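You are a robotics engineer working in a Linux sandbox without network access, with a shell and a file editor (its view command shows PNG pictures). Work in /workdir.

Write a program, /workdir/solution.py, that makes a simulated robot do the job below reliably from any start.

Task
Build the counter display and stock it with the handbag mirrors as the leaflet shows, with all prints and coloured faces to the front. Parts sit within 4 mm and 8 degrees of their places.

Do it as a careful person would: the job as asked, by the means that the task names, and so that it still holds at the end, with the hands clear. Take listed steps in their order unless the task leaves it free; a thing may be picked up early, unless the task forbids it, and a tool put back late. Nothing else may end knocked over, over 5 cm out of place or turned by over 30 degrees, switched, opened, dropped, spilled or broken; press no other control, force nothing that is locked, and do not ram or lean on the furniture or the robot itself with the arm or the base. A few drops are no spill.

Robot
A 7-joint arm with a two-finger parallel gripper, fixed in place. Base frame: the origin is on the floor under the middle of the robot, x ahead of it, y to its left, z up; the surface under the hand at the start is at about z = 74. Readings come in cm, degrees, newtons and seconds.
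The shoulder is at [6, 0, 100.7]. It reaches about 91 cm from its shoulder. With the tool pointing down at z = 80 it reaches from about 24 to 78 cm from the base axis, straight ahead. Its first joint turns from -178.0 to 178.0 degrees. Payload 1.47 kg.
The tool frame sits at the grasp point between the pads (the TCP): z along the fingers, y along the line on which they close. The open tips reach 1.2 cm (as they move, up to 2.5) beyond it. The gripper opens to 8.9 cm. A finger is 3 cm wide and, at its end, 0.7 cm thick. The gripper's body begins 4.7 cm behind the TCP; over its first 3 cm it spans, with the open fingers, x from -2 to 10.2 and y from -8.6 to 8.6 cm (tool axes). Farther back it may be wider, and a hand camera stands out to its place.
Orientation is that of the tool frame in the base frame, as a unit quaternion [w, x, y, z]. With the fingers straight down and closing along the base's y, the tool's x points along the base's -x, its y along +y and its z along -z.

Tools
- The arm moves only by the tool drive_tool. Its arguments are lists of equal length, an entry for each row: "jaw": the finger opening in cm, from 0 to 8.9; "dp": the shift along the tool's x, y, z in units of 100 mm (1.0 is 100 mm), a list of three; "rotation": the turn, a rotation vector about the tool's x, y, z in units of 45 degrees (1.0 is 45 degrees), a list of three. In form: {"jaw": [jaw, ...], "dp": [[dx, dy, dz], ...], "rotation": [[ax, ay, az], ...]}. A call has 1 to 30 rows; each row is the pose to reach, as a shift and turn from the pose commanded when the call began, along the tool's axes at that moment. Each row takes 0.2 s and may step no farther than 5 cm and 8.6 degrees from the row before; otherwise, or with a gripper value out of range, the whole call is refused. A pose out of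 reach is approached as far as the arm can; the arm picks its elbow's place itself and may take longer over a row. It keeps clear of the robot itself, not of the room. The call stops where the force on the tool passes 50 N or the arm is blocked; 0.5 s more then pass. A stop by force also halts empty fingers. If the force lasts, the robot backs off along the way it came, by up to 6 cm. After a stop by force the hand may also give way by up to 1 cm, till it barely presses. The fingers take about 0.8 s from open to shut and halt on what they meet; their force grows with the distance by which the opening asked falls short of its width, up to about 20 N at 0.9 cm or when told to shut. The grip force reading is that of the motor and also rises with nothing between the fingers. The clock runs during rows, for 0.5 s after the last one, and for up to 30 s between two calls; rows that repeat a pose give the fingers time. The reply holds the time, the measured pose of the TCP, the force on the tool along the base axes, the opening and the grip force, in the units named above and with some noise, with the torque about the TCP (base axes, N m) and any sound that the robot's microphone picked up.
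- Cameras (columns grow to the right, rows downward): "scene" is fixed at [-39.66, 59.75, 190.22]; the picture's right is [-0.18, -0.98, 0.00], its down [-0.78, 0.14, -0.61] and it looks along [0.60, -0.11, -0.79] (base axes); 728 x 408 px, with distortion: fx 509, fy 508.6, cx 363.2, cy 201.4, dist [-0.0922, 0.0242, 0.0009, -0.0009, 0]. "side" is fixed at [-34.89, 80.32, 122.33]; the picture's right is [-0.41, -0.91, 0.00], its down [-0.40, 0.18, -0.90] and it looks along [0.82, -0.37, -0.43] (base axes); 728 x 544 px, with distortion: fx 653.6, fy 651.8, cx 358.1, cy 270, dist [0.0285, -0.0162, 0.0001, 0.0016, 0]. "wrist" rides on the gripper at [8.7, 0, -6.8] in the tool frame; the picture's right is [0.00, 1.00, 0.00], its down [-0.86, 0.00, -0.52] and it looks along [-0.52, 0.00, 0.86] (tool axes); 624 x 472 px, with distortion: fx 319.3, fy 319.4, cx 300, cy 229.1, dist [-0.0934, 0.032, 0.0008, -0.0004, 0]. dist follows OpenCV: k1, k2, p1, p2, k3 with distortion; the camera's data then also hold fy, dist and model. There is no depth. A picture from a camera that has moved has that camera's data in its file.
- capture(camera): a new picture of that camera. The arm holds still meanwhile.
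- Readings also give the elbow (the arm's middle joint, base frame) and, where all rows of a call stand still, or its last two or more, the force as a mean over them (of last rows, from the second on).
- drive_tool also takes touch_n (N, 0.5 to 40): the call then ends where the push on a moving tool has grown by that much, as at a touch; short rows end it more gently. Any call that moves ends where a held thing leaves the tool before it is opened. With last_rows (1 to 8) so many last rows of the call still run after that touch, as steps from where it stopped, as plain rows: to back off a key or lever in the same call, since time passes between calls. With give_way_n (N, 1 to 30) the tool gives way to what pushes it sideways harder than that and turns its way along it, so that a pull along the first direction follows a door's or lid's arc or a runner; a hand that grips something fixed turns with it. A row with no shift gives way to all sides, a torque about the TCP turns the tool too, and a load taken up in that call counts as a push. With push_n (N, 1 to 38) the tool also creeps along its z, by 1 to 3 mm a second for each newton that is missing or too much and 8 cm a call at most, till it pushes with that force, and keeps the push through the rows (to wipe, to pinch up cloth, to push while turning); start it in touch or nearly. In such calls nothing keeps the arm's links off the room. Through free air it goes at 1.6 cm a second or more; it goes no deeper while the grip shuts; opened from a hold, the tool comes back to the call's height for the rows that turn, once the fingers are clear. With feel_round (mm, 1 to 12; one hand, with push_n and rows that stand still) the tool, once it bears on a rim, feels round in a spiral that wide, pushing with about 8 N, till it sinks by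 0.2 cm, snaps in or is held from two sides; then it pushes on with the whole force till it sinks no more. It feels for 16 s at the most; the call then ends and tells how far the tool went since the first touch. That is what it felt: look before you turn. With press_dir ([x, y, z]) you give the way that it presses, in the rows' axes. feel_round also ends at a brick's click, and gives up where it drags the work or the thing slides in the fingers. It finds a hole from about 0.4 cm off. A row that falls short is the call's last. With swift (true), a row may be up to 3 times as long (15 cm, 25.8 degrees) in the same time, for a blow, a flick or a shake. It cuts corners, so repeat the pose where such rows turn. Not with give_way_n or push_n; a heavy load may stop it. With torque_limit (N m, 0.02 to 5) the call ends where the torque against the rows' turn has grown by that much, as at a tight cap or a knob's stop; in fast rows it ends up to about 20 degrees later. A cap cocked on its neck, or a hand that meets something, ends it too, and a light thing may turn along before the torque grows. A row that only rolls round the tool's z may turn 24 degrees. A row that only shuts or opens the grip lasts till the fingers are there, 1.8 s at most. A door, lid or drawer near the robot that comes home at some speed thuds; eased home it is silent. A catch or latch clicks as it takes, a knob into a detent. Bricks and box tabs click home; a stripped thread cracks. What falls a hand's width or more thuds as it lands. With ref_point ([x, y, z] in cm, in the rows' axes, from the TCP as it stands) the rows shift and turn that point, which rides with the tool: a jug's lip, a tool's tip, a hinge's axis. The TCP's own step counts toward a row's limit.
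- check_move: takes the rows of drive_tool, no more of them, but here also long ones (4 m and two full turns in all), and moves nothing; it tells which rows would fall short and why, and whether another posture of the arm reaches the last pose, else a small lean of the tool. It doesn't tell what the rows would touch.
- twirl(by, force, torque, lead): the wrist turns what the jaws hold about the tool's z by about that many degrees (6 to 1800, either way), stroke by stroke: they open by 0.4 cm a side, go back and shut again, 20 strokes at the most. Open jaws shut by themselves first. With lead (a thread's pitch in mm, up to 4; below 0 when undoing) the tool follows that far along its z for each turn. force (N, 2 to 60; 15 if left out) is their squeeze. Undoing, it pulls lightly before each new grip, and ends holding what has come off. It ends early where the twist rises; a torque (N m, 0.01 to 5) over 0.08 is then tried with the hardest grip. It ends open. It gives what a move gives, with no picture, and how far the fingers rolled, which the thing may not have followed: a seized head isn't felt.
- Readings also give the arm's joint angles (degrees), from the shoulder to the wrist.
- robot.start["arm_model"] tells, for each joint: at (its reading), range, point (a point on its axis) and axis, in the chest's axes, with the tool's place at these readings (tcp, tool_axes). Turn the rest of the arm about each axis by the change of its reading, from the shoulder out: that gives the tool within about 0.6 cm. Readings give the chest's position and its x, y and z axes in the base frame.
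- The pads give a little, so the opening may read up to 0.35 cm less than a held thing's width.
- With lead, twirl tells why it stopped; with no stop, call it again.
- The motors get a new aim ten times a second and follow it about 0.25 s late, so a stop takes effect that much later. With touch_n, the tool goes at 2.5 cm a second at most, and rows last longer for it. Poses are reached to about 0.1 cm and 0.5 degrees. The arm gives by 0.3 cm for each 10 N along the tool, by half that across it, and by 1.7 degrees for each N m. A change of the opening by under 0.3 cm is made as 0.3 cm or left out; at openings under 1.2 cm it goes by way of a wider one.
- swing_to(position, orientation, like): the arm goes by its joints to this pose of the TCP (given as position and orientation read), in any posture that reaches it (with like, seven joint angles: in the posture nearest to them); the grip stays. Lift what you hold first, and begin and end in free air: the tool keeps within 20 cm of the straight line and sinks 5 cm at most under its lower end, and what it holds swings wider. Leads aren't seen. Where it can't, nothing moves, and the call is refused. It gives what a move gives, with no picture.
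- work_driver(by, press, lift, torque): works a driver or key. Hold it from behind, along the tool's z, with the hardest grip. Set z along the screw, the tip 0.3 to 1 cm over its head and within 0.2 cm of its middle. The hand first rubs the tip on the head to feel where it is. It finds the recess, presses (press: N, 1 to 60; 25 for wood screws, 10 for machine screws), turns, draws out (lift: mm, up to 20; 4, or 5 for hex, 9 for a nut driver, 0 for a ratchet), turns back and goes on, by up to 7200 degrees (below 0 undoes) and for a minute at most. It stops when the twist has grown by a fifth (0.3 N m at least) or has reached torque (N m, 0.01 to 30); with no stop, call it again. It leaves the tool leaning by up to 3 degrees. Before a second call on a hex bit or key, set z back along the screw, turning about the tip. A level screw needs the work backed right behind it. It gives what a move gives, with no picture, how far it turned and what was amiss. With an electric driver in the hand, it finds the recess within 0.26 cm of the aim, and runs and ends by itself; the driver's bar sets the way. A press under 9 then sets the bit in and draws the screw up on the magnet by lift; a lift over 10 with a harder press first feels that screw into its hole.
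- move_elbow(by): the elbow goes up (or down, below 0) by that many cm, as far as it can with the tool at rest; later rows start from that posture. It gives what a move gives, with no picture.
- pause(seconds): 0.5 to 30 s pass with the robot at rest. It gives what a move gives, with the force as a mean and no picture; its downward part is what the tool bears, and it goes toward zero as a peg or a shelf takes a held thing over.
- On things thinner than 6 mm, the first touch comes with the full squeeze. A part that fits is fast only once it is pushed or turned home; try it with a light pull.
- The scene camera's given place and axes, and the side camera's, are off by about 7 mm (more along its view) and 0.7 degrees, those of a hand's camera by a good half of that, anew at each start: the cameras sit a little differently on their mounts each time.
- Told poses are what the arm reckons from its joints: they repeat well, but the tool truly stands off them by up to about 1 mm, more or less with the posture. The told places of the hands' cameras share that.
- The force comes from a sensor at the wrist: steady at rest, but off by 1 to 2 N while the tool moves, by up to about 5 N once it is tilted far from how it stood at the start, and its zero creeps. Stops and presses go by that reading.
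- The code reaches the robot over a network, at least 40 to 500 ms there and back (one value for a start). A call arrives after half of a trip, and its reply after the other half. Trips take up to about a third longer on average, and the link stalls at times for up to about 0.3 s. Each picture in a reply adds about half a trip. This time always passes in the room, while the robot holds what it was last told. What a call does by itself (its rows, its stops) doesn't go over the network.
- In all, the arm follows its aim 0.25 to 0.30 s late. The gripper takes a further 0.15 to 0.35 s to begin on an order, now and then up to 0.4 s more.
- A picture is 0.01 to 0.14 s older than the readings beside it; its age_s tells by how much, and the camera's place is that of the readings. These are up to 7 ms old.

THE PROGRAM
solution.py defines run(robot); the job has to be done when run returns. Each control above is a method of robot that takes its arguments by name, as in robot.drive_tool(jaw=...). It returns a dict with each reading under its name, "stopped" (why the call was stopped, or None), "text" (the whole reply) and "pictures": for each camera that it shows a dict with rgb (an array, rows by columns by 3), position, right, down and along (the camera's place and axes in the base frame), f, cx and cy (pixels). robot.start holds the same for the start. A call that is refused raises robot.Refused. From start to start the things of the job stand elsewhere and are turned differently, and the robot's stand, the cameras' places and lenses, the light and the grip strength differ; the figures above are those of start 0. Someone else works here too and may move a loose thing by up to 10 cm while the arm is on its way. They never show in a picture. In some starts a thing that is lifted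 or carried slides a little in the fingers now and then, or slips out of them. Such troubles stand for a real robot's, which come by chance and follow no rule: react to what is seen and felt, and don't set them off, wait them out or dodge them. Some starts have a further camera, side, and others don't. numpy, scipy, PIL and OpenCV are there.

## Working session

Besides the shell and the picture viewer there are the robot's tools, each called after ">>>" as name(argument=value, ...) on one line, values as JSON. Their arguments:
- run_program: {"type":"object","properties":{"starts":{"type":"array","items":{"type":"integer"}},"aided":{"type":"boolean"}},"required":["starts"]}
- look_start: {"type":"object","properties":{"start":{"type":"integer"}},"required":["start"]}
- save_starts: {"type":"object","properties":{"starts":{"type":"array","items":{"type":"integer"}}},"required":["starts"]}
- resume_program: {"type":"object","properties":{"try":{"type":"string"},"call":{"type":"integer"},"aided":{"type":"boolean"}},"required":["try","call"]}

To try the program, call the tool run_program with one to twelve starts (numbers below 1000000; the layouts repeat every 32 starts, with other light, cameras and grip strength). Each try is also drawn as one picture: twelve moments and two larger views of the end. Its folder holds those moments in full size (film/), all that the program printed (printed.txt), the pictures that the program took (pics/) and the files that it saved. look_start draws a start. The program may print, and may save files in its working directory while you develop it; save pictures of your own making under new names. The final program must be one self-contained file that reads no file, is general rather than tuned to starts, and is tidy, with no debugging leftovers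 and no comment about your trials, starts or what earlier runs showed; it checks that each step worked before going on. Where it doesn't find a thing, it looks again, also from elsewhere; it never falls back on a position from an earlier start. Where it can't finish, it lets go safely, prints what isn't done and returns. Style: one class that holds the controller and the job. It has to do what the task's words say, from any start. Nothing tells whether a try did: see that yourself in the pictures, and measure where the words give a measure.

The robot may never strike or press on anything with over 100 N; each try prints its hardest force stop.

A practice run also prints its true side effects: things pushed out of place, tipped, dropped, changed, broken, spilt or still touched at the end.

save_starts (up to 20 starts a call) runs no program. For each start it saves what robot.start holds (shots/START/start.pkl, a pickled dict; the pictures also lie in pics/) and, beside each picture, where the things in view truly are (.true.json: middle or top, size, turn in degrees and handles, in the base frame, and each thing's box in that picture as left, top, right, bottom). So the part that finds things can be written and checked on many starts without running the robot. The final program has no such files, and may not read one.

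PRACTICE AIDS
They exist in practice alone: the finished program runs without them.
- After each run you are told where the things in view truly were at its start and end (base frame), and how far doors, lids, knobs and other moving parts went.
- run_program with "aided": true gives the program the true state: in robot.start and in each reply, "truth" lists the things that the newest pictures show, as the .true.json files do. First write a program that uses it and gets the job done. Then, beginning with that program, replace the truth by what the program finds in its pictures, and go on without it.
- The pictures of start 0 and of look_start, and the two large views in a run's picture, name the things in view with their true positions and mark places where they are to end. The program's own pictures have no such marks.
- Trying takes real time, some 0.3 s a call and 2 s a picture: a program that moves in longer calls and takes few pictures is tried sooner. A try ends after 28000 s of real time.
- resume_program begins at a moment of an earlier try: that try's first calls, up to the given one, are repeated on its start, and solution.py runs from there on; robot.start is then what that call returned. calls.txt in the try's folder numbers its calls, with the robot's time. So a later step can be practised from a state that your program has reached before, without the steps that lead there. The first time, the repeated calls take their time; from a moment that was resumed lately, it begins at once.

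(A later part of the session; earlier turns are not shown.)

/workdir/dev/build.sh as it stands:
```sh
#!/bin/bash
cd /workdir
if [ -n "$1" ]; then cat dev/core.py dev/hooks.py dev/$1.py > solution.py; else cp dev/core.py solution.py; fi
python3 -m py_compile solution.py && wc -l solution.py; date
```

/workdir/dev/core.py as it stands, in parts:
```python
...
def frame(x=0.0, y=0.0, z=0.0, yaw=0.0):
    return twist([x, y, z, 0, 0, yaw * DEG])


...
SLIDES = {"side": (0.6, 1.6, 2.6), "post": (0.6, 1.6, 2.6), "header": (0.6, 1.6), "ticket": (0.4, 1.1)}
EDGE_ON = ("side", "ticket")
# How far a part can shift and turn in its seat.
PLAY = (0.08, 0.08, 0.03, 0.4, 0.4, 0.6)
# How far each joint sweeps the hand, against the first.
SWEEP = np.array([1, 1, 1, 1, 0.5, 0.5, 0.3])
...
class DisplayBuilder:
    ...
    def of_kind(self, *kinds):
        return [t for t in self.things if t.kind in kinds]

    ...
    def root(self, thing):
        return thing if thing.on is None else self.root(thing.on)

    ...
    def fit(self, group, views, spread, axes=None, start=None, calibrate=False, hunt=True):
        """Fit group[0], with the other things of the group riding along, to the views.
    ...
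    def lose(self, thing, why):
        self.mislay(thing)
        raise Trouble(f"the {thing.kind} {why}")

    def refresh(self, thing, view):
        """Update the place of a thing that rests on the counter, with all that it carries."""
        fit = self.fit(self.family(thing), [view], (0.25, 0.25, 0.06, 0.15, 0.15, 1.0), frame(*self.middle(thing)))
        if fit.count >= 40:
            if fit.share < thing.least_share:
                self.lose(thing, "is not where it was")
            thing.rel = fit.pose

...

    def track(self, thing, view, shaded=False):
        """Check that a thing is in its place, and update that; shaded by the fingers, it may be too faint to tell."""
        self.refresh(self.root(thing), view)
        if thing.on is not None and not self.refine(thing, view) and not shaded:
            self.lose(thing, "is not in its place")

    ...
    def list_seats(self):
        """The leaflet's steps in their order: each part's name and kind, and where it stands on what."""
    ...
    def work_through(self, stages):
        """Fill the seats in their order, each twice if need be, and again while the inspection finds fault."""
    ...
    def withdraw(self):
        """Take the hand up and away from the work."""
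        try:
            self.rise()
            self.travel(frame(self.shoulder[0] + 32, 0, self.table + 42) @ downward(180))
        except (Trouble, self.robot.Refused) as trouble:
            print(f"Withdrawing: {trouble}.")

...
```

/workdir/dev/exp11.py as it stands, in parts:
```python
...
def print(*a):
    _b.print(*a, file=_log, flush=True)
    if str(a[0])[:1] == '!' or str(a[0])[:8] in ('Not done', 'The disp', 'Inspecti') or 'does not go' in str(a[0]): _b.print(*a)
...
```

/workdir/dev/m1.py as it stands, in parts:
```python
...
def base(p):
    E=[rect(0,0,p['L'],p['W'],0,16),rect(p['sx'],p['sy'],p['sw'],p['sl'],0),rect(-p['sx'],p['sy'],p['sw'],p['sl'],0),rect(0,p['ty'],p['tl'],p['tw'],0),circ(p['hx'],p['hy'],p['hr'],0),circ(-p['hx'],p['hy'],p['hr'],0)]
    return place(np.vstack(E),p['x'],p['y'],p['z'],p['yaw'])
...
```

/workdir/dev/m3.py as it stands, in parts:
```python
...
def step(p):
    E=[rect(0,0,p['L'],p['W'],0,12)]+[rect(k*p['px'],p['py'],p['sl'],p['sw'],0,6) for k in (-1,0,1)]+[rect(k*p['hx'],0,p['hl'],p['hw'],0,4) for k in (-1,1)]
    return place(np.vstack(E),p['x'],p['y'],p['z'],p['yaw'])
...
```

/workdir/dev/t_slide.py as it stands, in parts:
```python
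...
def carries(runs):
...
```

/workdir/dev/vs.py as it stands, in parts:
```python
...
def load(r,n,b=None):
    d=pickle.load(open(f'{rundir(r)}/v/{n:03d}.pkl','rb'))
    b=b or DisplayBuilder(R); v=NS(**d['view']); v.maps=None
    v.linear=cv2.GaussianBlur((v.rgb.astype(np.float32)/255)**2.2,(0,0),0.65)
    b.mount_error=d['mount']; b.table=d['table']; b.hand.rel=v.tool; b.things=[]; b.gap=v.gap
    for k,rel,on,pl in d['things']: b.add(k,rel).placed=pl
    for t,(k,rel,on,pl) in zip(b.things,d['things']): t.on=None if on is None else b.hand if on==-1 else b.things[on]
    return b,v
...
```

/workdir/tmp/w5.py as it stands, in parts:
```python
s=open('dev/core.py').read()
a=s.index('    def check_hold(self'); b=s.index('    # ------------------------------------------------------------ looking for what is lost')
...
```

View /workdir/tmp/a.png

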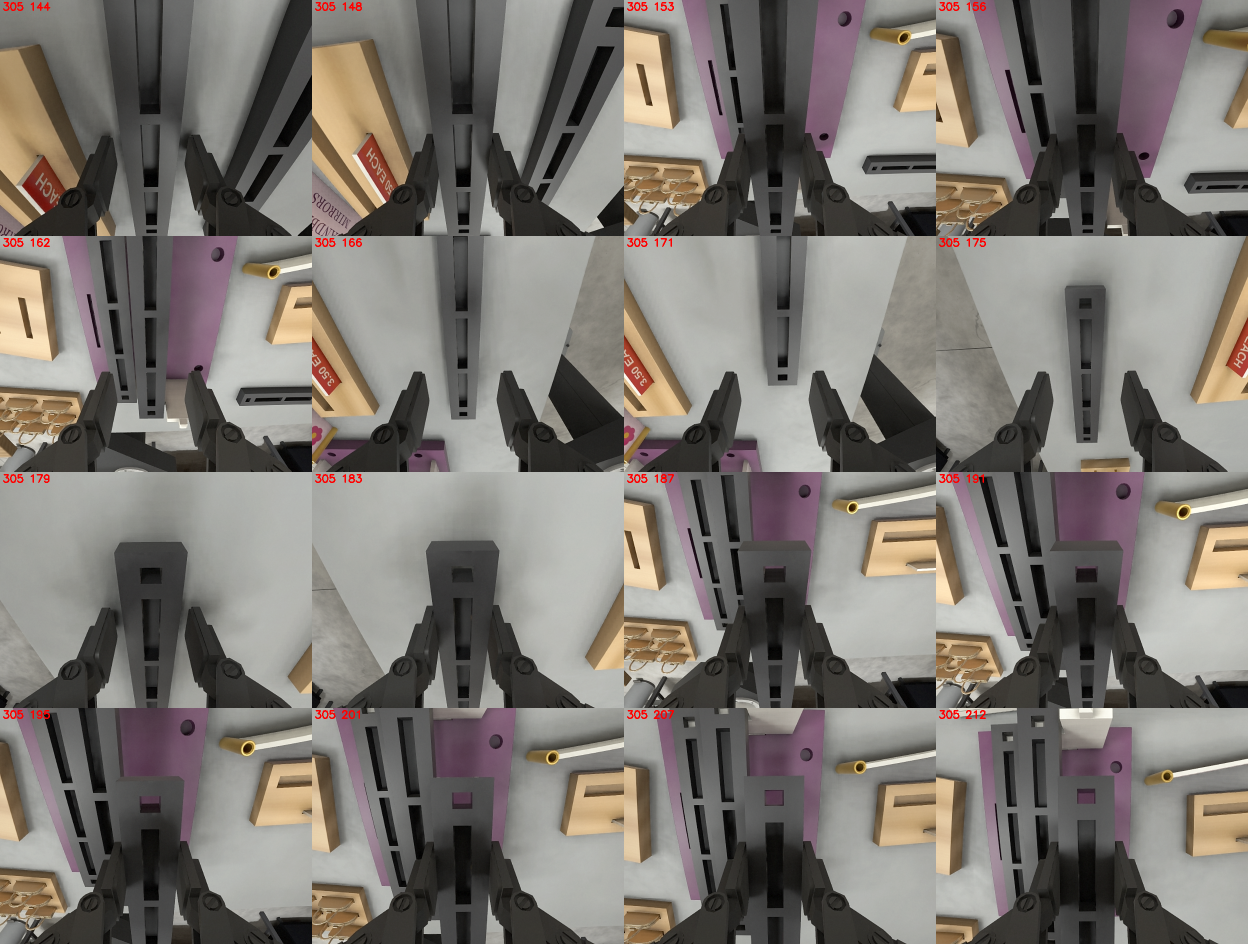

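```bash
cd /workdir; cat dev/t_sl2.py | head -40; grep -n "plan step" -A12 runs/053_start300/log.txt | head -32 | cut -c1-150; ls -d runs/05*/v runs/04[49]*/v | wc -l
```

```text
"""t_sl2.py MODULE RUNS KINDS : replay check_hold with a whole module; 2 procs"""
import sys, importlib
sys.path.insert(0,'/workdir/dev')
M=importlib.import_module(sys.argv[1]); sys.modules['core']=M
import os; os.environ['OMP_NUM_THREADS']='1'
from t_slide import *
cv2.setNumThreads(1)
from multiprocessing import Pool
def job(a):
    r,kind,ns=a
    try: g,res=replay(r,ns,M.DisplayBuilder.check_hold)
    except Exception as e: return r,kind,ns,None,repr(e)
    return r,kind,ns,g,res
if __name__=='__main__':
    kinds=sys.argv[3].split() if len(sys.argv)>3 and sys.argv[3] else list(GRIPS)
    jobs=[c for run in sys.argv[2].split() for c in carries(run) if c[1] in kinds and len(c[2])>=3]
    tot=Counter(); errs={}
    with Pool(2) as P:
        for r,kind,ns,g,res in P.imap(job,jobs):
            if g is None: print(r,kind,res); continue
            key='mirror' if kind in MIRRORS else kind
            if key=='mirror' and min(np.linalg.norm(e) for e,t in res)>2.5: continue
            bad=[bool(np.linalg.norm(e)>0.33 or abs(t)>2.5) for e,t in res]; tot[key]+=1; tot[key+'!']+=bad[2]; tot[key+'!!']+=bad[-1]
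            errs.setdefault(key,[]).append(np.linalg.norm(res[2][0]))
            if bad[2] or bad[-1]: print(r,ns[0],len(ns),kind,p6(g.tool@g.pinch)[:3],'c',g.cost,'tilt',round(np.degrees(np.arccos(-g.tool[2,2]))),' '.join(f'{e[0]:.1f},{e[2]:.1f},{t:.0f}°' for e,t in res),flush=True)
    for k in sorted(errs): print(k,'n',tot[k],'bad',tot[k+'!'],tot[k+'!!'],'median',round(float(np.median(errs[k])),3),'p80',round(float(np.percentile(errs[k],80)),3))
128: plan step -> bottom step cost 0.71 pinch [0.0, 0.0, 1.0] w 3.6 gcost 0.0 look [-1.  0. -0.] z [ 0.  0. -1.] worldz [ 0. -0. -1.] -> [-0.  0. -1.]
129-   fit step+0 v[28] share 0.85 n 201 d [0.01, -0.05, -0.06, 0.13, 0.01, -0.19] 0.4s
130-     glide 0.5 {'touch_n': 6} err [0.04, -0.02, 0.01, 0.03, 0.02, 0.13] F [0.3 0.1 0.6]
131-   fit step+0 v[29] share 0.80 n 173 d [0.0, -0.0, 0.0, -0.01, 0.02, 0.0] 0.1s
132-     shut 3.6 28.2 [0.23 0.23 0.84]
133-     TRUTH v30 slotted step off(tool axes) [0.1  0.02 0.12] dz -0.12 tilt 0 vs 0 yaw 0 gap 3.6
134-   fit step*+0 v[30] share 0.84 n 163 d [0.02, 0.07, 0.01, 0.05, 0.01, -0.02] 0.2s
135-   fit step*+0 v[30] share 0.85 n 163 d [0.02, 0.07, -0.59, 0.14, -0.02, -0.0] 0.0s
136-     TRUTH v31 slotted step off(tool axes) [ 0.03 -0.09  0.59] dz -0.59 tilt 0 vs 0 yaw 0 gap 3.6
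137-   fit base+2 v[31] share 0.91 n 113 d [-0.06, -0.01, -0.02, -0.06, -0.26, -0.03] 0.2s
138-   fit side+0 v[31] share 0.00 n 0 d [0.0, -0.0, 0.0, -0.0, -0.0, -0.0] 0.0s
139-   fit side+0 v[31] share 0.62 n 13 d [-0.0, -0.01, -0.0, 0.01, 0.02, 0.02] 0.0s
140-   fit step*+0 v[31] share 0.37 n 166 d [0.01, 0.02, 0.02, 0.0, 0.23, -0.02] 0.0s
--
159: plan step -> middle step cost 0.80 pinch [0.0, 0.0, 1.0] w 3.6 gcost 0.0 look [-1.  0. -0.] z [ 0.  0. -1.] worldz [ 0. -0. -1.] -> [-0.  0. -1.]
160-   fit step+0 v[34] share 0.83 n 201 d [-0.06, -0.02, -0.05, -0.04, -0.0, -0.12] 0.2s
161-     glide 0.5 {'touch_n': 6} err [-0.05, -0.0, -0.06, 0.03, -0.21, -0.01] F [0.3 0.1 0.5]
162-   fit step+0 v[35] share 0.84 n 173 d [-0.02, 0.02, -0.0, 0.05, 0.01, -0.03] 0.1s
163-     shut 3.6 27.3 [ 0.15 -0.05  0.74]
164-     TRUTH v36 slotted step off(tool axes) [0.07 0.01 0.15] dz -0.15 tilt 0 vs 0 yaw 0 gap 3.6
165-   fit step*+0 v[36] share 0.85 n 161 d [-0.0, 0.07, 0.02, 0.0, -0.03, -0.0] 0.1s
166-   fit step*+0 v[36] share 0.87 n 161 d [-0.02, 0.07, -0.56, -0.12, -0.05, -0.01] 0.0s
167-     TRUTH v37 slotted step off(tool axes) [ 0.01 -0.15  0.09] dz -0.10 tilt 0 vs 0 yaw 0 gap 3.6
168-   fit base+3 v[37] share 0.93 n 209 d [-0.02, -0.02, -0.02, -0.05, 0.02, -0.03] 0.2s
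169-   fit side+0 v[37] share 0.00 n 0 d [0.0, 0.0, 0.0, 0.0, 0.0, -0.0] 0.0s
170-   fit side+0 v[37] share 0.00 n 0 d [-0.0, 0.0, 0.0, 0.0, 0.0, 0.0] 0.0s
171-   fit step*+0 v[37] share 0.63 n 161 d [-0.0, 0.07, 0.02, 0.21, -0.03, 0.04] 0.1s
--
190: plan step -> top step cost 0.92 pinch [0.0, 0.0, 1.0] w 3.6 gcost 0.0 look [-1.  0. -0.] z [ 0.  0. -1.] worldz [ 0.  0. -1.] -> [-0.  0. -1.] op
191-   fit step+0 v[40] share 0.88 n 201 d [0.04, -0.03, -0.02, 0.09, 0.01, -0.07] 0.2s
192-     glide 0.5 {'touch_n': 6} err [-0.03, 0.02, 0.0, 0.21, 0.22, -0.01] F [ 0.  -0.1  0.3]
193-   fit step+0 v[41] share 0.82 n 173 d [0.0, 0.01, 0.02, -0.02, 0.01, -0.02] 0.2s
27
```

```bash
cd /workdir && sed -n 1,30p dev/t_slide.py | cut -c1-220; grep -n "def load" -A16 dev/vs.py dev/*.py | head -24 | cut -c1-220
```

```text
"""replay check_hold over the carries of aided runs: t_slide.py RUNS [kinds] [module]"""
from vs import *
import importlib, os
np.set_printoptions(precision=2,suppress=True,linewidth=190)
MID = {'side': 3.85, 'step': 0.9, 'post': 9.65, 'ticket': 1.6, 'header': 2.75}
def p6(T):
    d = untwist(T); return np.r_[d[:3], d[3:] / DEG]
def carries(runs):
    path=f'/workdir/tmp/carries_{runs.replace(" ","_")}.pkl'
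    if os.path.exists(path): return pickle.load(open(path,'rb'))
    out=[]
    for d in sorted(sum([glob.glob(f'/workdir/runs/{r}_start*') for r in runs.split()],[])):
        r=d.split('/')[-1].replace('start',''); cur=None
        for f in sorted(glob.glob(d+'/v/*.pkl')):
            n=int(f[-7:-4]); T=pickle.load(open(f,'rb'))['things']
            h=[t for t in T if t[2]==-1]
            if not h: cur=None; continue
            if cur is None: cur=(r,h[0][0],[]); out.append(cur)
            cur[2].append(n)
    pickle.dump(out,open(path,'wb')); return out
def replay(r,ns,fn,most=4,seed=0):
    res=[]
    for k,n in enumerate(ns[:most]):
        b,v=load(r,n); part=b.held
        if k==0:
            hold=last=part.rel; grip=min(GRIPS[part.kind],key=lambda g:sum(apart(inv(g.tool),hold)))
        b.grip,b.hold=grip,hold; part.loose=grip.cost>=2.5 and part.kind!='side'; part.rel=last; b.random=np.random.default_rng(seed)
        fn(b,part,v,*([0.02] if k==3 else [])); last=part.rel
        c=apply(b.pose(part),[0,0,MID.get(part.kind,3.0)]); t=min(v.truth,key=lambda t:np.linalg.norm(c-t['centre']))
        res.append(((t['centre']-c)@v.tool[:3,:3], t['tilt']-np.degrees(np.arccos(min(1,b.pose(part)[2,2])))))
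dev/vs.py:11:def load(r,n,b=None):
dev/vs.py-12-    d=pickle.load(open(f'{rundir(r)}/v/{n:03d}.pkl','rb'))
dev/vs.py-13-    b=b or DisplayBuilder(R); v=NS(**d['view']); v.maps=None
dev/vs.py-14-    v.linear=cv2.GaussianBlur((v.rgb.astype(np.float32)/255)**2.2,(0,0),0.65)
dev/vs.py-15-    b.mount_error=d['mount']; b.table=d['table']; b.hand.rel=v.tool; b.things=[]; b.gap=v.gap
dev/vs.py-16-    for k,rel,on,pl in d['things']: b.add(k,rel).placed=pl
dev/vs.py-17-    for t,(k,rel,on,pl) in zip(b.things,d['things']): t.on=None if on is None else b.hand if on==-1 else b.things[on]
dev/vs.py-18-    return b,v
dev/vs.py-19-def draw(b,v,sc=1,things=None,crop=None):
dev/vs.py-20-    im=v.rgb; x0=y0=0
dev/vs.py-21-    if crop is not None: x0,y0,x1,y1=crop; im=im[y0:y1,x0:x1]
dev/vs.py-22-    im=cv2.resize(im,None,fx=sc,fy=sc,interpolation=cv2.INTER_CUBIC if sc>1 else cv2.INTER_AREA)
dev/vs.py-23-    for t in (b.things if things is None else things):
dev/vs.py-24-        P=b.pose(t); s=b.outline(v,moved(P,t.model.edges),np.concatenate([P@grown(t.model.boxes,-.015),b.blockers(v,[t])]))
dev/vs.py-25-        for p in s.pixels: cv2.circle(im,tuple((((p-[x0,y0]+.5)*sc-.5)*16).astype(int).tolist()),12 if sc>1.5 else 6,(0,255,0),-1,cv2.LINE_AA,4)
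dev/vs.py-26-    return im
dev/vs.py-27-def sheet(ims,cols,path='/workdir/tmp/a.png'):
--
dev/meas.py:7:def load(run):
dev/meas.py-8-    S=pickle.load(open(run+'/shots.pkl','rb')); V=[]
dev/meas.py-9-    for s in S:
dev/meas.py-10-        p=list(s['pictures'].values())[0]; p=dict(p); p['last']=s['last']
dev/meas.py-11-        R=np.array([p['right'],p['down'],p['along']]).T; u,_,vt=np.linalg.svd(R); p['R']=u@vt; p['t']=np.array(p['position'])
dev/meas.py-12-        p['img']=gaussian_filter(p['rgb'].astype(np.float32),(.6,.6,0)); V.append(p)
```

```bash
cd /workdir && python3 - <<'E'
s=open('dev/core.py').read()
s=s.replace('''    def track(self, thing, view, shaded=False):
        """Check that a thing is in its place, and update that; shaded by the fingers, it may be too faint to tell."""
        self.refresh(self.root(thing), view)
''','''    def lengthwise_lead(self, step, view):
        """How much better a step fits some way along its length, where its long edges match just as well."""
        there, *along = (self.fit([step], [view], (0.5, 0.05, 0.03, 0.2, 0.2, 0.4), start=step.rel @ frame(x=shift))
                         for shift in (0, *np.arange(1.7, 11, 1.7), *-np.arange(1.7, 11, 1.7)))
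        return max((fit.share - there.share for fit in along if min(fit.count, there.count) > 80), default=0.0)

    def track(self, thing, view, shaded=False):
        """Check that a thing is in its place, and update that; shaded by the fingers, it may be too faint to tell."""
        self.refresh(self.root(thing), view)
        if thing.kind == "step" and thing.on is None and self.lengthwise_lead(thing, view) > 0.08:
            self.lose(thing, "is not where it was")
''',1)
open('dev/core.py','w').write(s)
E
cat > dev/t_along.py <<'E'
import os; os.environ['OMP_NUM_THREADS']='1'
from t_slide import *
cv2.setNumThreads(1)
from multiprocessing import Pool
def job(a):
    r,kind,ns=a; out=[]
    b,_=load(r,ns[0]); k=[i for i,t in enumerate(b.things) if t.on is b.hand][0]
    for n in (ns[0]-2,ns[0]-1):
        row=[]
        for d in (0,2.5,-2.5,4.5,-4.5,6.7,-6.7,9,-9):
            b,v=load(r,n); t=b.things[k]
            if t.on is not None: return r,ns[0],None
            t.rel=t.rel@frame(x=d)
            try: b.refresh(t,v); row.append(b.lengthwise_lead(t,v))
            except Trouble: row.append(np.nan)
        out.append(row)
    return r,ns[0],out
if __name__=='__main__':
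    jobs=[c for run in sys.argv[1].split() for c in carries(run) if c[1]=='step']
    with Pool(2) as P: R=[x for x in P.map(job,jobs) if x[2]]
    A=np.array([x[2] for x in R]); print(A.shape)
    for v in (0,1):
        print('view',v,'caught by share',np.isnan(A[:,v]).mean(0)); print(np.nanpercentile(A[:,v],[0,10,50,90,100],axis=0))
    print([(x[0],x[1],np.round(x[2],2)[:,0].tolist()) for x in R if not np.max(np.array(x[2])[:,0])<0.04])
E
cd dev && time python3 t_along.py "050 053" 2>&1 | tail -20
```

```text
(42, 2, 9)
view 0 caught by share [0.   0.   0.   0.02 0.   0.   0.   0.4  0.21]
[[-0.11  0.11  0.11  0.16  0.16  0.07  0.07  0.11  0.13]
 [-0.09  0.13  0.14  0.17  0.17  0.08  0.08  0.14  0.14]
 [-0.07  0.18  0.15  0.27  0.19  0.29  0.1   0.17  0.16]
 [ 0.    0.2   0.19  0.31  0.29  0.32  0.31  0.4   0.32]
 [ 0.    0.23  0.2   0.32  0.32  0.33  0.33  0.41  0.4 ]]
view 1 caught by share [0.   0.   0.   0.02 0.   0.   0.   0.   0.05]
[[-0.1   0.08  0.08  0.12  0.11  0.06  0.05  0.12  0.1 ]
 [-0.09  0.11  0.11  0.14  0.14  0.07  0.07  0.13  0.13]
 [-0.05  0.12  0.13  0.16  0.17  0.09  0.1   0.16  0.17]
 [ 0.    0.15  0.16  0.18  0.18  0.11  0.11  0.18  0.19]
 [ 0.    0.17  0.17  0.19  0.2   0.13  0.13  0.21  0.21]]
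[]
real	4m31.844s
user	7m29.814s
sys	0m8.482s
```

```bash
cd /workdir && cat runs/0{34,3[5-9],4[0-9],50,51,65}_start*/{log,printed}.txt 2>/dev/null | grep -o "the [a-z ]* is not where it was" | sort | uniq -c; cd dev && sed -i "s/if c\[1\]=='step'/if c[1]==sys.argv[2]/" t_along.py && time python3 t_along.py "044 050 053" header 2>&1 | tail -20
```

```text
      4 the base is not where it was
      1 the header is not where it was
      1 the sign rack is not where it was
     29 the step is not where it was
(18, 2, 9)
view 0 caught by share [0.   0.   0.   0.06 0.   0.33 0.17 0.56 0.28]
[[-0.07  0.02  0.04  0.15  0.17  0.02  0.    0.04  0.  ]
 [-0.04  0.08  0.07  0.19  0.2   0.15  0.14  0.16  0.02]
 [-0.    0.17  0.14  0.35  0.27  0.34  0.31  0.33  0.28]
 [ 0.01  0.25  0.19  0.46  0.35  0.48  0.37  0.47  0.37]
 [ 0.02  0.31  0.21  0.47  0.42  0.5   0.38  0.49  0.46]]
view 1 caught by share [0.   0.   0.   0.   0.   0.11 0.   0.33 0.11]
[[-0.09  0.04 -0.01  0.04  0.02  0.1   0.    0.    0.  ]
 [-0.08  0.06  0.01  0.08  0.15  0.25  0.19  0.    0.  ]
 [-0.05  0.16  0.12  0.31  0.26  0.34  0.31  0.34  0.  ]
 [ 0.    0.29  0.17  0.39  0.31  0.43  0.35  0.47  0.32]
 [ 0.01  0.32  0.23  0.41  0.35  0.44  0.36  0.54  0.47]]
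[]
real	1m31.868s
user	2m29.674s
sys	0m3.834s
```

```bash
cd /workdir && python3 - <<'E'
s=open('dev/core.py').read()
a=s.index('    def lengthwise_lead('); b=s.index('    def track(')
s=s[:a]+'''    def is_shifted_lengthwise(self, part, view):
        """Whether the part fits better some way along its length, where its long edges match just as well."""
        there, *along = (self.fit([part], [view], (0.5, 0.05, 0.03, 0.2, 0.2, 0.4), start=part.rel @ frame(x=1.7 * k))
                         for k in sorted(range(-6, 7), key=abs))
        return any(fit.share > there.share + 0.04 for fit in along if min(fit.count, there.count) > 80)

'''+s[b:]
s=s.replace('''        if thing.kind == "step" and thing.on is None and self.lengthwise_lead(thing, view) > 0.08:
''','''        if thing.kind in LONG and thing.on is None and not thing.loose and self.is_shifted_lengthwise(thing, view):
''',1)
s=s.replace('''EDGE_ON = ("side", "ticket")
''','''EDGE_ON = ("side", "ticket")
# The parts that look much the same when they are pushed along their length.
LONG = ("step", "header")
''',1)
open('dev/core.py','w').write(s)
E
awk 'length>120' dev/core.py; diff dev/core_058.py dev/core.py
cat > dev/exp12.py <<'E'
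class Exp(Dev):
    def survey(self):
        r = super().survey(); rng = np.random.default_rng(int(abs(self.base.rel[0, 3]) * 1000))
        for t, d in zip(self.of_kind('step') + self.of_kind('header'), (6.7, -6.7, rng.choice([-9, -4, -2.5, 2.5, 4, 9]), rng.choice([-7, -4, 4, 7]))):
            if t.on is None:
                t.rel = t.rel @ frame(x=d); _b.print('shifted', t.kind, d)
        return r
    def is_shifted_lengthwise(self, part, view):
        self.quiet = 1; r = super().is_shifted_lengthwise(part, view); self.quiet = 0
        if r: _b.print('caught', part.kind)
        return r
    def run(self):
        self.survey(); self.list_seats(); self.work_through(self.stages[:4]); self.withdraw()
        _b.print([s.name for s in self.seats[:9] if s.part is None])
def run(robot):
    b = Exp(robot); b.run(); print('! t', b.last['t'], 'views', b.nv)
E
dev/build.sh exp12
```

```text
439a440,441
> # The parts that look much the same when they are pushed along their length.
> LONG = ("step", "header")
1188a1191,1196
>     def is_shifted_lengthwise(self, part, view):
>         """Whether the part fits better some way along its length, where its long edges match just as well."""
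>         there, *along = (self.fit([part], [view], (0.5, 0.05, 0.03, 0.2, 0.2, 0.4), start=part.rel @ frame(x=1.7 * k))
>                          for k in sorted(range(-6, 7), key=abs))
>         return any(fit.share > there.share + 0.04 for fit in along if min(fit.count, there.count) > 80)
> 
1191a1200,1201
>         if thing.kind in LONG and thing.on is None and not thing.loose and self.is_shifted_lengthwise(thing, view):
>             self.lose(thing, "is not where it was")
1991 solution.py
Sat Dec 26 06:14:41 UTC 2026
```

>>> run_program(starts=[305,293,310,301], aided=true)

```text
start 305: the program ran to its end; ended at 813 s after 450 calls; force stops 0; side effects: none; picture: runs/066_start305/film.png
truly, at the start (base frame, cm): display base middle [53.5, 34.0, 75.0], turned -137.0 degrees; stepped side middle [39.3, 52.2, 80.4], turned -59.0 degrees; sign post middle [35.6, 56.4, 84.3], turned 121.0 degrees; stepped side middle [41.9, 47.9, 80.4], turned -59.0 degrees; sign post middle [38.1, 61.6, 84.3], turned 121.0 degrees; slotted step middle [54.8, -2.4, 74.9], turned 137.0 degrees; slotted step middle [62.0, -0.6, 74.9], turned -48.0 degrees; slotted step middle [70.2, 3.4, 74.9], turned -47.0 degrees; header sign middle [74.4, 24.1, 76.7], turned -36.0 degrees; price ticket middle [73.2, 11.0, 76.5], turned -43.0 degrees; handbag mirror middle [11.1, 43.0, 77.6], turned -52.0 degrees; handbag mirror middle [14.4, 45.6, 77.6], turned -52.0 degrees; handbag mirror middle [17.7, 48.2, 77.6], turned -52.0 degrees; handbag mirror middle [19.1, 39.7, 77.6], turned -52.0 degrees; handbag mirror middle [22.4, 42.3, 77.6], turned -52.0 degrees; handbag mirror middle [15.8, 37.1, 77.6], turned -52.0 degrees
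truly, at the end (base frame, cm): display base middle [53.5, 34.0, 75.0], turned -137.0 degrees; stepped side middle [45.4, 26.4, 80.1], turned -137.0 degrees; sign post middle [65.2, 34.0, 84.4], turned -47.0 degrees; stepped side middle [61.7, 41.7, 80.1], turned -137.0 degrees; sign post middle [52.8, 22.4, 84.5], turned -137.0 degrees; slotted step middle [50.8, 37.2, 79.0], turned -137.0 degrees; slotted step middle [56.4, 31.0, 85.0], turned 43.0 degrees; slotted step middle [53.6, 34.1, 82.0], turned 43.0 degrees; header sign middle [59.0, 28.2, 93.9], turned -137.0 degrees; price ticket middle [48.0, 40.1, 76.8], turned -137.0 degrees; handbag mirror middle [11.1, 43.0, 77.6], turned -52.0 degrees; handbag mirror middle [14.4, 45.6, 77.6], turned -52.0 degrees; handbag mirror middle [17.7, 48.2, 77.6], turned -52.0 degrees; handbag mirror middle [19.1, 39.7, 77.6], turned -52.0 degrees; handbag mirror middle [22.4, 42.3, 77.6], turned -52.0 degrees; handbag mirror middle [15.8, 37.1, 77.6], turned -52.0 degrees
shifted step 6.7
shifted step -6.7
shifted step 4.0
shifted header -7
caught step
caught step
caught step
caught header
[]
! t 813.3 views 117

start 293: the program ran to its end; ended at 698 s after 414 calls; force stops 0; side effects: none; picture: runs/066_start293/film.png
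truly, at the start (base frame, cm): display base middle [40.6, -10.7, 75.0], turned 89.0 degrees; stepped side middle [55.9, 16.2, 80.4], turned -92.0 degrees; sign post middle [55.1, 21.8, 84.3], turned 88.0 degrees; stepped side middle [55.7, 11.2, 80.4], turned -92.0 degrees; sign post middle [60.0, 24.8, 84.3], turned 88.0 degrees; slotted step middle [31.9, -40.8, 74.9], turned -90.0 degrees; slotted step middle [38.9, -43.0, 74.9], turned -89.0 degrees; slotted step middle [46.1, -43.5, 74.9], turned -94.0 degrees; header sign middle [70.7, -41.1, 76.7], turned -95.0 degrees; price ticket middle [53.6, -40.1, 76.5], turned -90.0 degrees; handbag mirror middle [35.9, 27.5, 77.6], turned -95.0 degrees; handbag mirror middle [40.1, 27.1, 77.6], turned -95.0 degrees; handbag mirror middle [44.2, 26.7, 77.6], turned -95.0 degrees; handbag mirror middle [39.3, 19.6, 77.6], turned -95.0 degrees; handbag mirror middle [43.5, 19.2, 77.6], turned -95.0 degrees; handbag mirror middle [35.2, 20.0, 77.6], turned -95.0 degrees
truly, at the end (base frame, cm): display base middle [40.6, -10.7, 75.0], turned 89.0 degrees; stepped side middle [40.9, 0.5, 80.1], turned 88.0 degrees; sign post middle [32.4, -19.0, 84.4], turned -2.0 degrees; stepped side middle [40.3, -21.9, 80.1], turned 88.0 degrees; sign post middle [32.8, -2.0, 84.4], turned 114.0 degrees; slotted step middle [36.5, -10.6, 85.0], turned 89.0 degrees; slotted step middle [44.8, -10.8, 79.0], turned -91.0 degrees; slotted step middle [40.7, -10.7, 82.0], turned 89.0 degrees; header sign middle [32.7, -10.4, 93.9], turned 88.0 degrees; price ticket middle [48.8, -10.9, 76.8], turned 88.0 degrees; handbag mirror middle [35.9, 27.5, 77.6], turned -95.0 degrees; handbag mirror middle [40.1, 27.1, 77.6], turned -95.0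 degrees; handbag mirror middle [44.2, 26.7, 77.6], turned -95.0 degrees; handbag mirror middle [39.3, 19.6, 77.6], turned -95.0 degrees; handbag mirror middle [43.5, 19.2, 77.6], turned -95.0 degrees; handbag mirror middle [35.2, 20.0, 77.6], turned -95.0 degrees
shifted step 6.7
shifted step -6.7
shifted step 9.0
shifted header 7
caught step
caught step
caught step
caught header
[]
! t 697.7 views 109

start 310: the program ran to its end; ended at 813 s after 446 calls; force stops 0; side effects: none; picture: runs/066_start310/film.png
truly, at the start (base frame, cm): display base middle [50.6, 11.5, 75.0], turned -6.0 degrees; stepped side middle [60.3, 34.3, 80.4], turned -87.0 degrees; sign post middle [59.0, 39.8, 84.3], turned 93.0 degrees; stepped side middle [60.5, 29.3, 80.4], turned -87.0 degrees; sign post middle [63.7, 43.2, 84.3], turned 93.0 degrees; slotted step middle [33.6, -25.9, 74.9], turned -87.0 degrees; slotted step middle [41.4, -25.2, 74.9], turned -95.0 degrees; slotted step middle [54.2, -4.0, 74.9], turned -177.0 degrees; header sign middle [65.8, -19.0, 76.7], turned 87.0 degrees; price ticket middle [54.0, -24.6, 76.5], turned -82.0 degrees; handbag mirror middle [33.7, 44.7, 77.6], turned -86.0 degrees; handbag mirror middle [37.9, 45.0, 77.6], turned -86.0 degrees; handbag mirror middle [42.1, 45.3, 77.6], turned -86.0 degrees; handbag mirror middle [38.5, 37.5, 77.6], turned -86.0 degrees; handbag mirror middle [42.7, 37.8, 77.6], turned -86.0 degrees; handbag mirror middle [34.3, 37.2, 77.6], turned -86.0 degrees
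truly, at the end (base frame, cm): display base middle [50.6, 11.5, 75.0], turned -6.0 degrees; stepped side middle [61.7, 10.4, 80.1], turned -6.0 degrees; sign post middle [42.9, 20.3, 84.4], turned 54.0 degrees; stepped side middle [39.4, 12.7, 80.1], turned -6.0 degrees; sign post middle [59.9, 18.7, 84.4], turned -36.0 degrees; slotted step middle [50.6, 11.6, 82.0], turned -6.0 degrees; slotted step middle [50.1, 7.4, 79.0], turned 174.0 degrees; slotted step middle [51.0, 15.7, 85.0], turned 174.0 degrees; header sign middle [51.5, 19.5, 93.9], turned -6.0 degrees; price ticket middle [49.8, 3.4, 76.8], turned -6.0 degrees; handbag mirror middle [33.7, 44.7, 77.6], turned -86.0 degrees; handbag mirror middle [37.9, 45.0, 77.6], turned -86.0 degrees; handbag mirror middle [42.1, 45.3, 77.6], turned -86.0 degrees; handbag mirror middle [38.5, 37.5, 77.6], turned -86.0 degrees; handbag mirror middle [42.7, 37.8, 77.6], turned -86.0 degrees; handbag mirror middle [34.3, 37.2, 77.6], turned -86.0 degrees
shifted step 6.7
shifted step -6.7
shifted step 4.0
shifted header -7
caught step
caught step
caught step
caught header
[]
! t 812.7 views 120

start 301: the program ran to its end; ended at 801 s after 395 calls; force stops 0; side effects: none; picture: runs/066_start301/film.png
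truly, at the start (base frame, cm): display base middle [52.8, -11.0, 75.0], turned -6.0 degrees; stepped side middle [61.4, 14.9, 80.4], turned -94.0 degrees; sign post middle [60.8, 20.4, 84.3], turned 86.0 degrees; stepped side middle [61.0, 9.9, 80.4], turned -94.0 degrees; sign post middle [65.8, 23.3, 84.3], turned 86.0 degrees; slotted step middle [31.1, -36.5, 74.9], turned 94.0 degrees; slotted step middle [38.3, -48.7, 74.9], turned -86.0 degrees; slotted step middle [46.1, -39.6, 74.9], turned -86.0 degrees; header sign middle [67.8, -41.2, 76.7], turned -106.0 degrees; price ticket middle [54.5, -44.2, 76.5], turned -86.0 degrees; handbag mirror middle [31.2, 23.4, 77.6], turned -84.0 degrees; handbag mirror middle [35.3, 23.8, 77.6], turned -84.0 degrees; handbag mirror middle [39.5, 24.3, 77.6], turned -84.0 degrees; handbag mirror middle [36.2, 16.4, 77.6], turned -84.0 degrees; handbag mirror middle [40.3, 16.8, 77.6], turned -84.0 degrees; handbag mirror middle [32.0, 15.9, 77.6], turned -84.0 degrees
truly, at the end (base frame, cm): display base middle [52.8, -11.0, 75.0], turned -6.0 degrees; stepped side middle [63.9, -12.2, 80.1], turned -6.0 degrees; sign post middle [45.2, -2.2, 84.4], turned -96.0 degrees; stepped side middle [41.6, -9.8, 80.1], turned -6.0 degrees; sign post middle [62.1, -4.0, 84.4], turned -6.0 degrees; slotted step middle [53.2, -6.9, 85.0], turned -6.0 degrees; slotted step middle [52.3, -15.2, 79.0], turned -6.0 degrees; slotted step middle [52.8, -11.1, 82.0], turned 174.0 degrees; header sign middle [53.7, -3.0, 93.9], turned -6.0 degrees; price ticket middle [51.9, -19.2, 76.8], turned -6.0 degrees; handbag mirror middle [31.2, 23.4, 77.6], turned -84.0 degrees; handbag mirror middle [35.3, 23.8, 77.6], turned -84.0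 degrees; handbag mirror middle [39.5, 24.3, 77.6], turned -84.0 degrees; handbag mirror middle [36.2, 16.4, 77.6], turned -84.0 degrees; handbag mirror middle [40.3, 16.8, 77.6], turned -84.0 degrees; handbag mirror middle [32.0, 15.9, 77.6], turned -84.0 degrees
shifted step 6.7
shifted step -6.7
shifted step -2.5
shifted header -7
caught step
caught step
caught step
caught header
[]
! t 800.8 views 103
```

```bash
cd /workdir && cat dev/build.sh && dev/build.sh && cmp solution.py dev/core.py && echo same && wc -l solution.py && python3 -c "import ast;ast.parse(open('solution.py').read())" && diff dev/core_058.py dev/core.py; cat dev/ends.py; head -3 tmp/e65.txt
```

```text
#!/bin/bash
cd /workdir
if [ -n "$1" ]; then cat dev/core.py dev/hooks.py dev/$1.py > solution.py; else cp dev/core.py solution.py; fi
python3 -m py_compile solution.py && wc -l solution.py; date
1884 solution.py
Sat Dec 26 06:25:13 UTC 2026
same
1884 solution.py
439a440,441
> # The parts that look much the same when they are pushed along their length.
> LONG = ("step", "header")
1188a1191,1196
>     def is_shifted_lengthwise(self, part, view):
>         """Whether the part fits better some way along its length, where its long edges match just as well."""
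>         there, *along = (self.fit([part], [view], (0.5, 0.05, 0.03, 0.2, 0.2, 0.4), start=part.rel @ frame(x=1.7 * k))
>                          for k in sorted(range(-6, 7), key=abs))
>         return any(fit.share > there.share + 0.04 for fit in along if min(fit.count, there.count) > 80)
> 
1191a1200,1201
>         if thing.kind in LONG and thing.on is None and not thing.loose and self.is_shifted_lengthwise(thing, view):
>             self.lose(thing, "is not where it was")
import numpy as np,sys
# order in each line: base, side, post, side, post, step x3, header, ticket, mirror x6 (x y z yaw)
K=['side','post','side','post','step','step','step','header','ticket']+['mirror']*6
N={'side':[(s*11.2,0,80.1) for s in(1,-1)],'post':[(s*8.5,8,84.4) for s in(1,-1)],'step':[(0,-4.2,79),(0,0,82),(0,4.2,85)],
   'header':[(0,8,93.9)],'ticket':[(0,-8.2,76.8)],'mirror':[(x,y,z) for x in(-6.7,0,6.7) for y,z in((-4.2,81.7),(0,84.7),(4.2,87.7))]}
for l in open(sys.argv[1]):
    st,*v=l.split(); v=np.array(v,float).reshape(16,4); b=v[0]; a=np.radians(b[3]); R=np.array([[np.cos(a),np.sin(a)],[-np.sin(a),np.cos(a)]])
    worst=(0,'');wa=0;used=set()
    for k,t in zip(K,v[1:]):
        p=np.r_[R@(t[:2]-b[:2]),t[2]]; d=np.linalg.norm(np.array(N[k])-p,axis=1); used.add((k,d.argmin()))
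        worst=max(worst,(d.min(),k)); m={'post':None,'step':180}.get(k,360)
        if m: wa=max(wa,abs((t[3]-b[3]+m/2)%m-m/2))
    print(st,'worst %.1f mm (%s)'%(10*worst[0],worst[1]),'worst turn',wa,'distinct seats',len(used))
2035 43.2 37.8 75 -37 52.1 31.0 80.1 -38 41.3 49.3 84.4 -67 34.3 44.7 80.1 -37 54.8 39.0 84.4 142 40.7 34.6 79 -37 43.3 37.9 82 -37 45.8 41.2 85 -37 48.1 44.1 93.9 -37 38.2 31.3 76.8 -37 35.5 38.6 81.7 -37 40.7 34.6 81.7 -37 46.1 30.5 81.7 -37 38.0 41.9 84.7 -38 43.3 37.9 84.7 -37 48.7 33.8 84.7 -37
2048 44.2 38.5 75 113 39.9 48.9 80.1 113 40.1 27.6 84.4 83 48.6 28.2 80.1 113 33.6 43.2 84.4 -158 40.4 36.9 85 -67 44.3 38.5 82 -67 48.1 40.3 79 113 36.9 35.5 93.9 113 51.8 41.7 76.8 113 41.6 44.7 84.7 113 46.9 32.4 84.7 113 44.3 38.5 84.7 113 37.8 43.1 87.7 114 43.1 30.8 87.7 113 40.4 37.0 87.7 113
2093 52.8 -11.0 75 -6 64.0 -12.2 80.1 -6 45.2 -2.2 84.4 -96 41.7 -9.9 80.1 -6 62.1 -4.0 84.4 2 52.9 -11.1 82 174 52.4 -15.3 79 174 53.3 -6.9 85 -6 53.7 -3.2 93.9 -6 52.0 -19.2 76.8 -6 53.2 -7.0 87.7 -6 59.9 -7.6 87.7 -6 46.6 -6.3 87.7 -6 46.2 -10.3 84.7 -6 52.8 -11.1 84.7 -6 59.5 -11.7 84.7 -6
```

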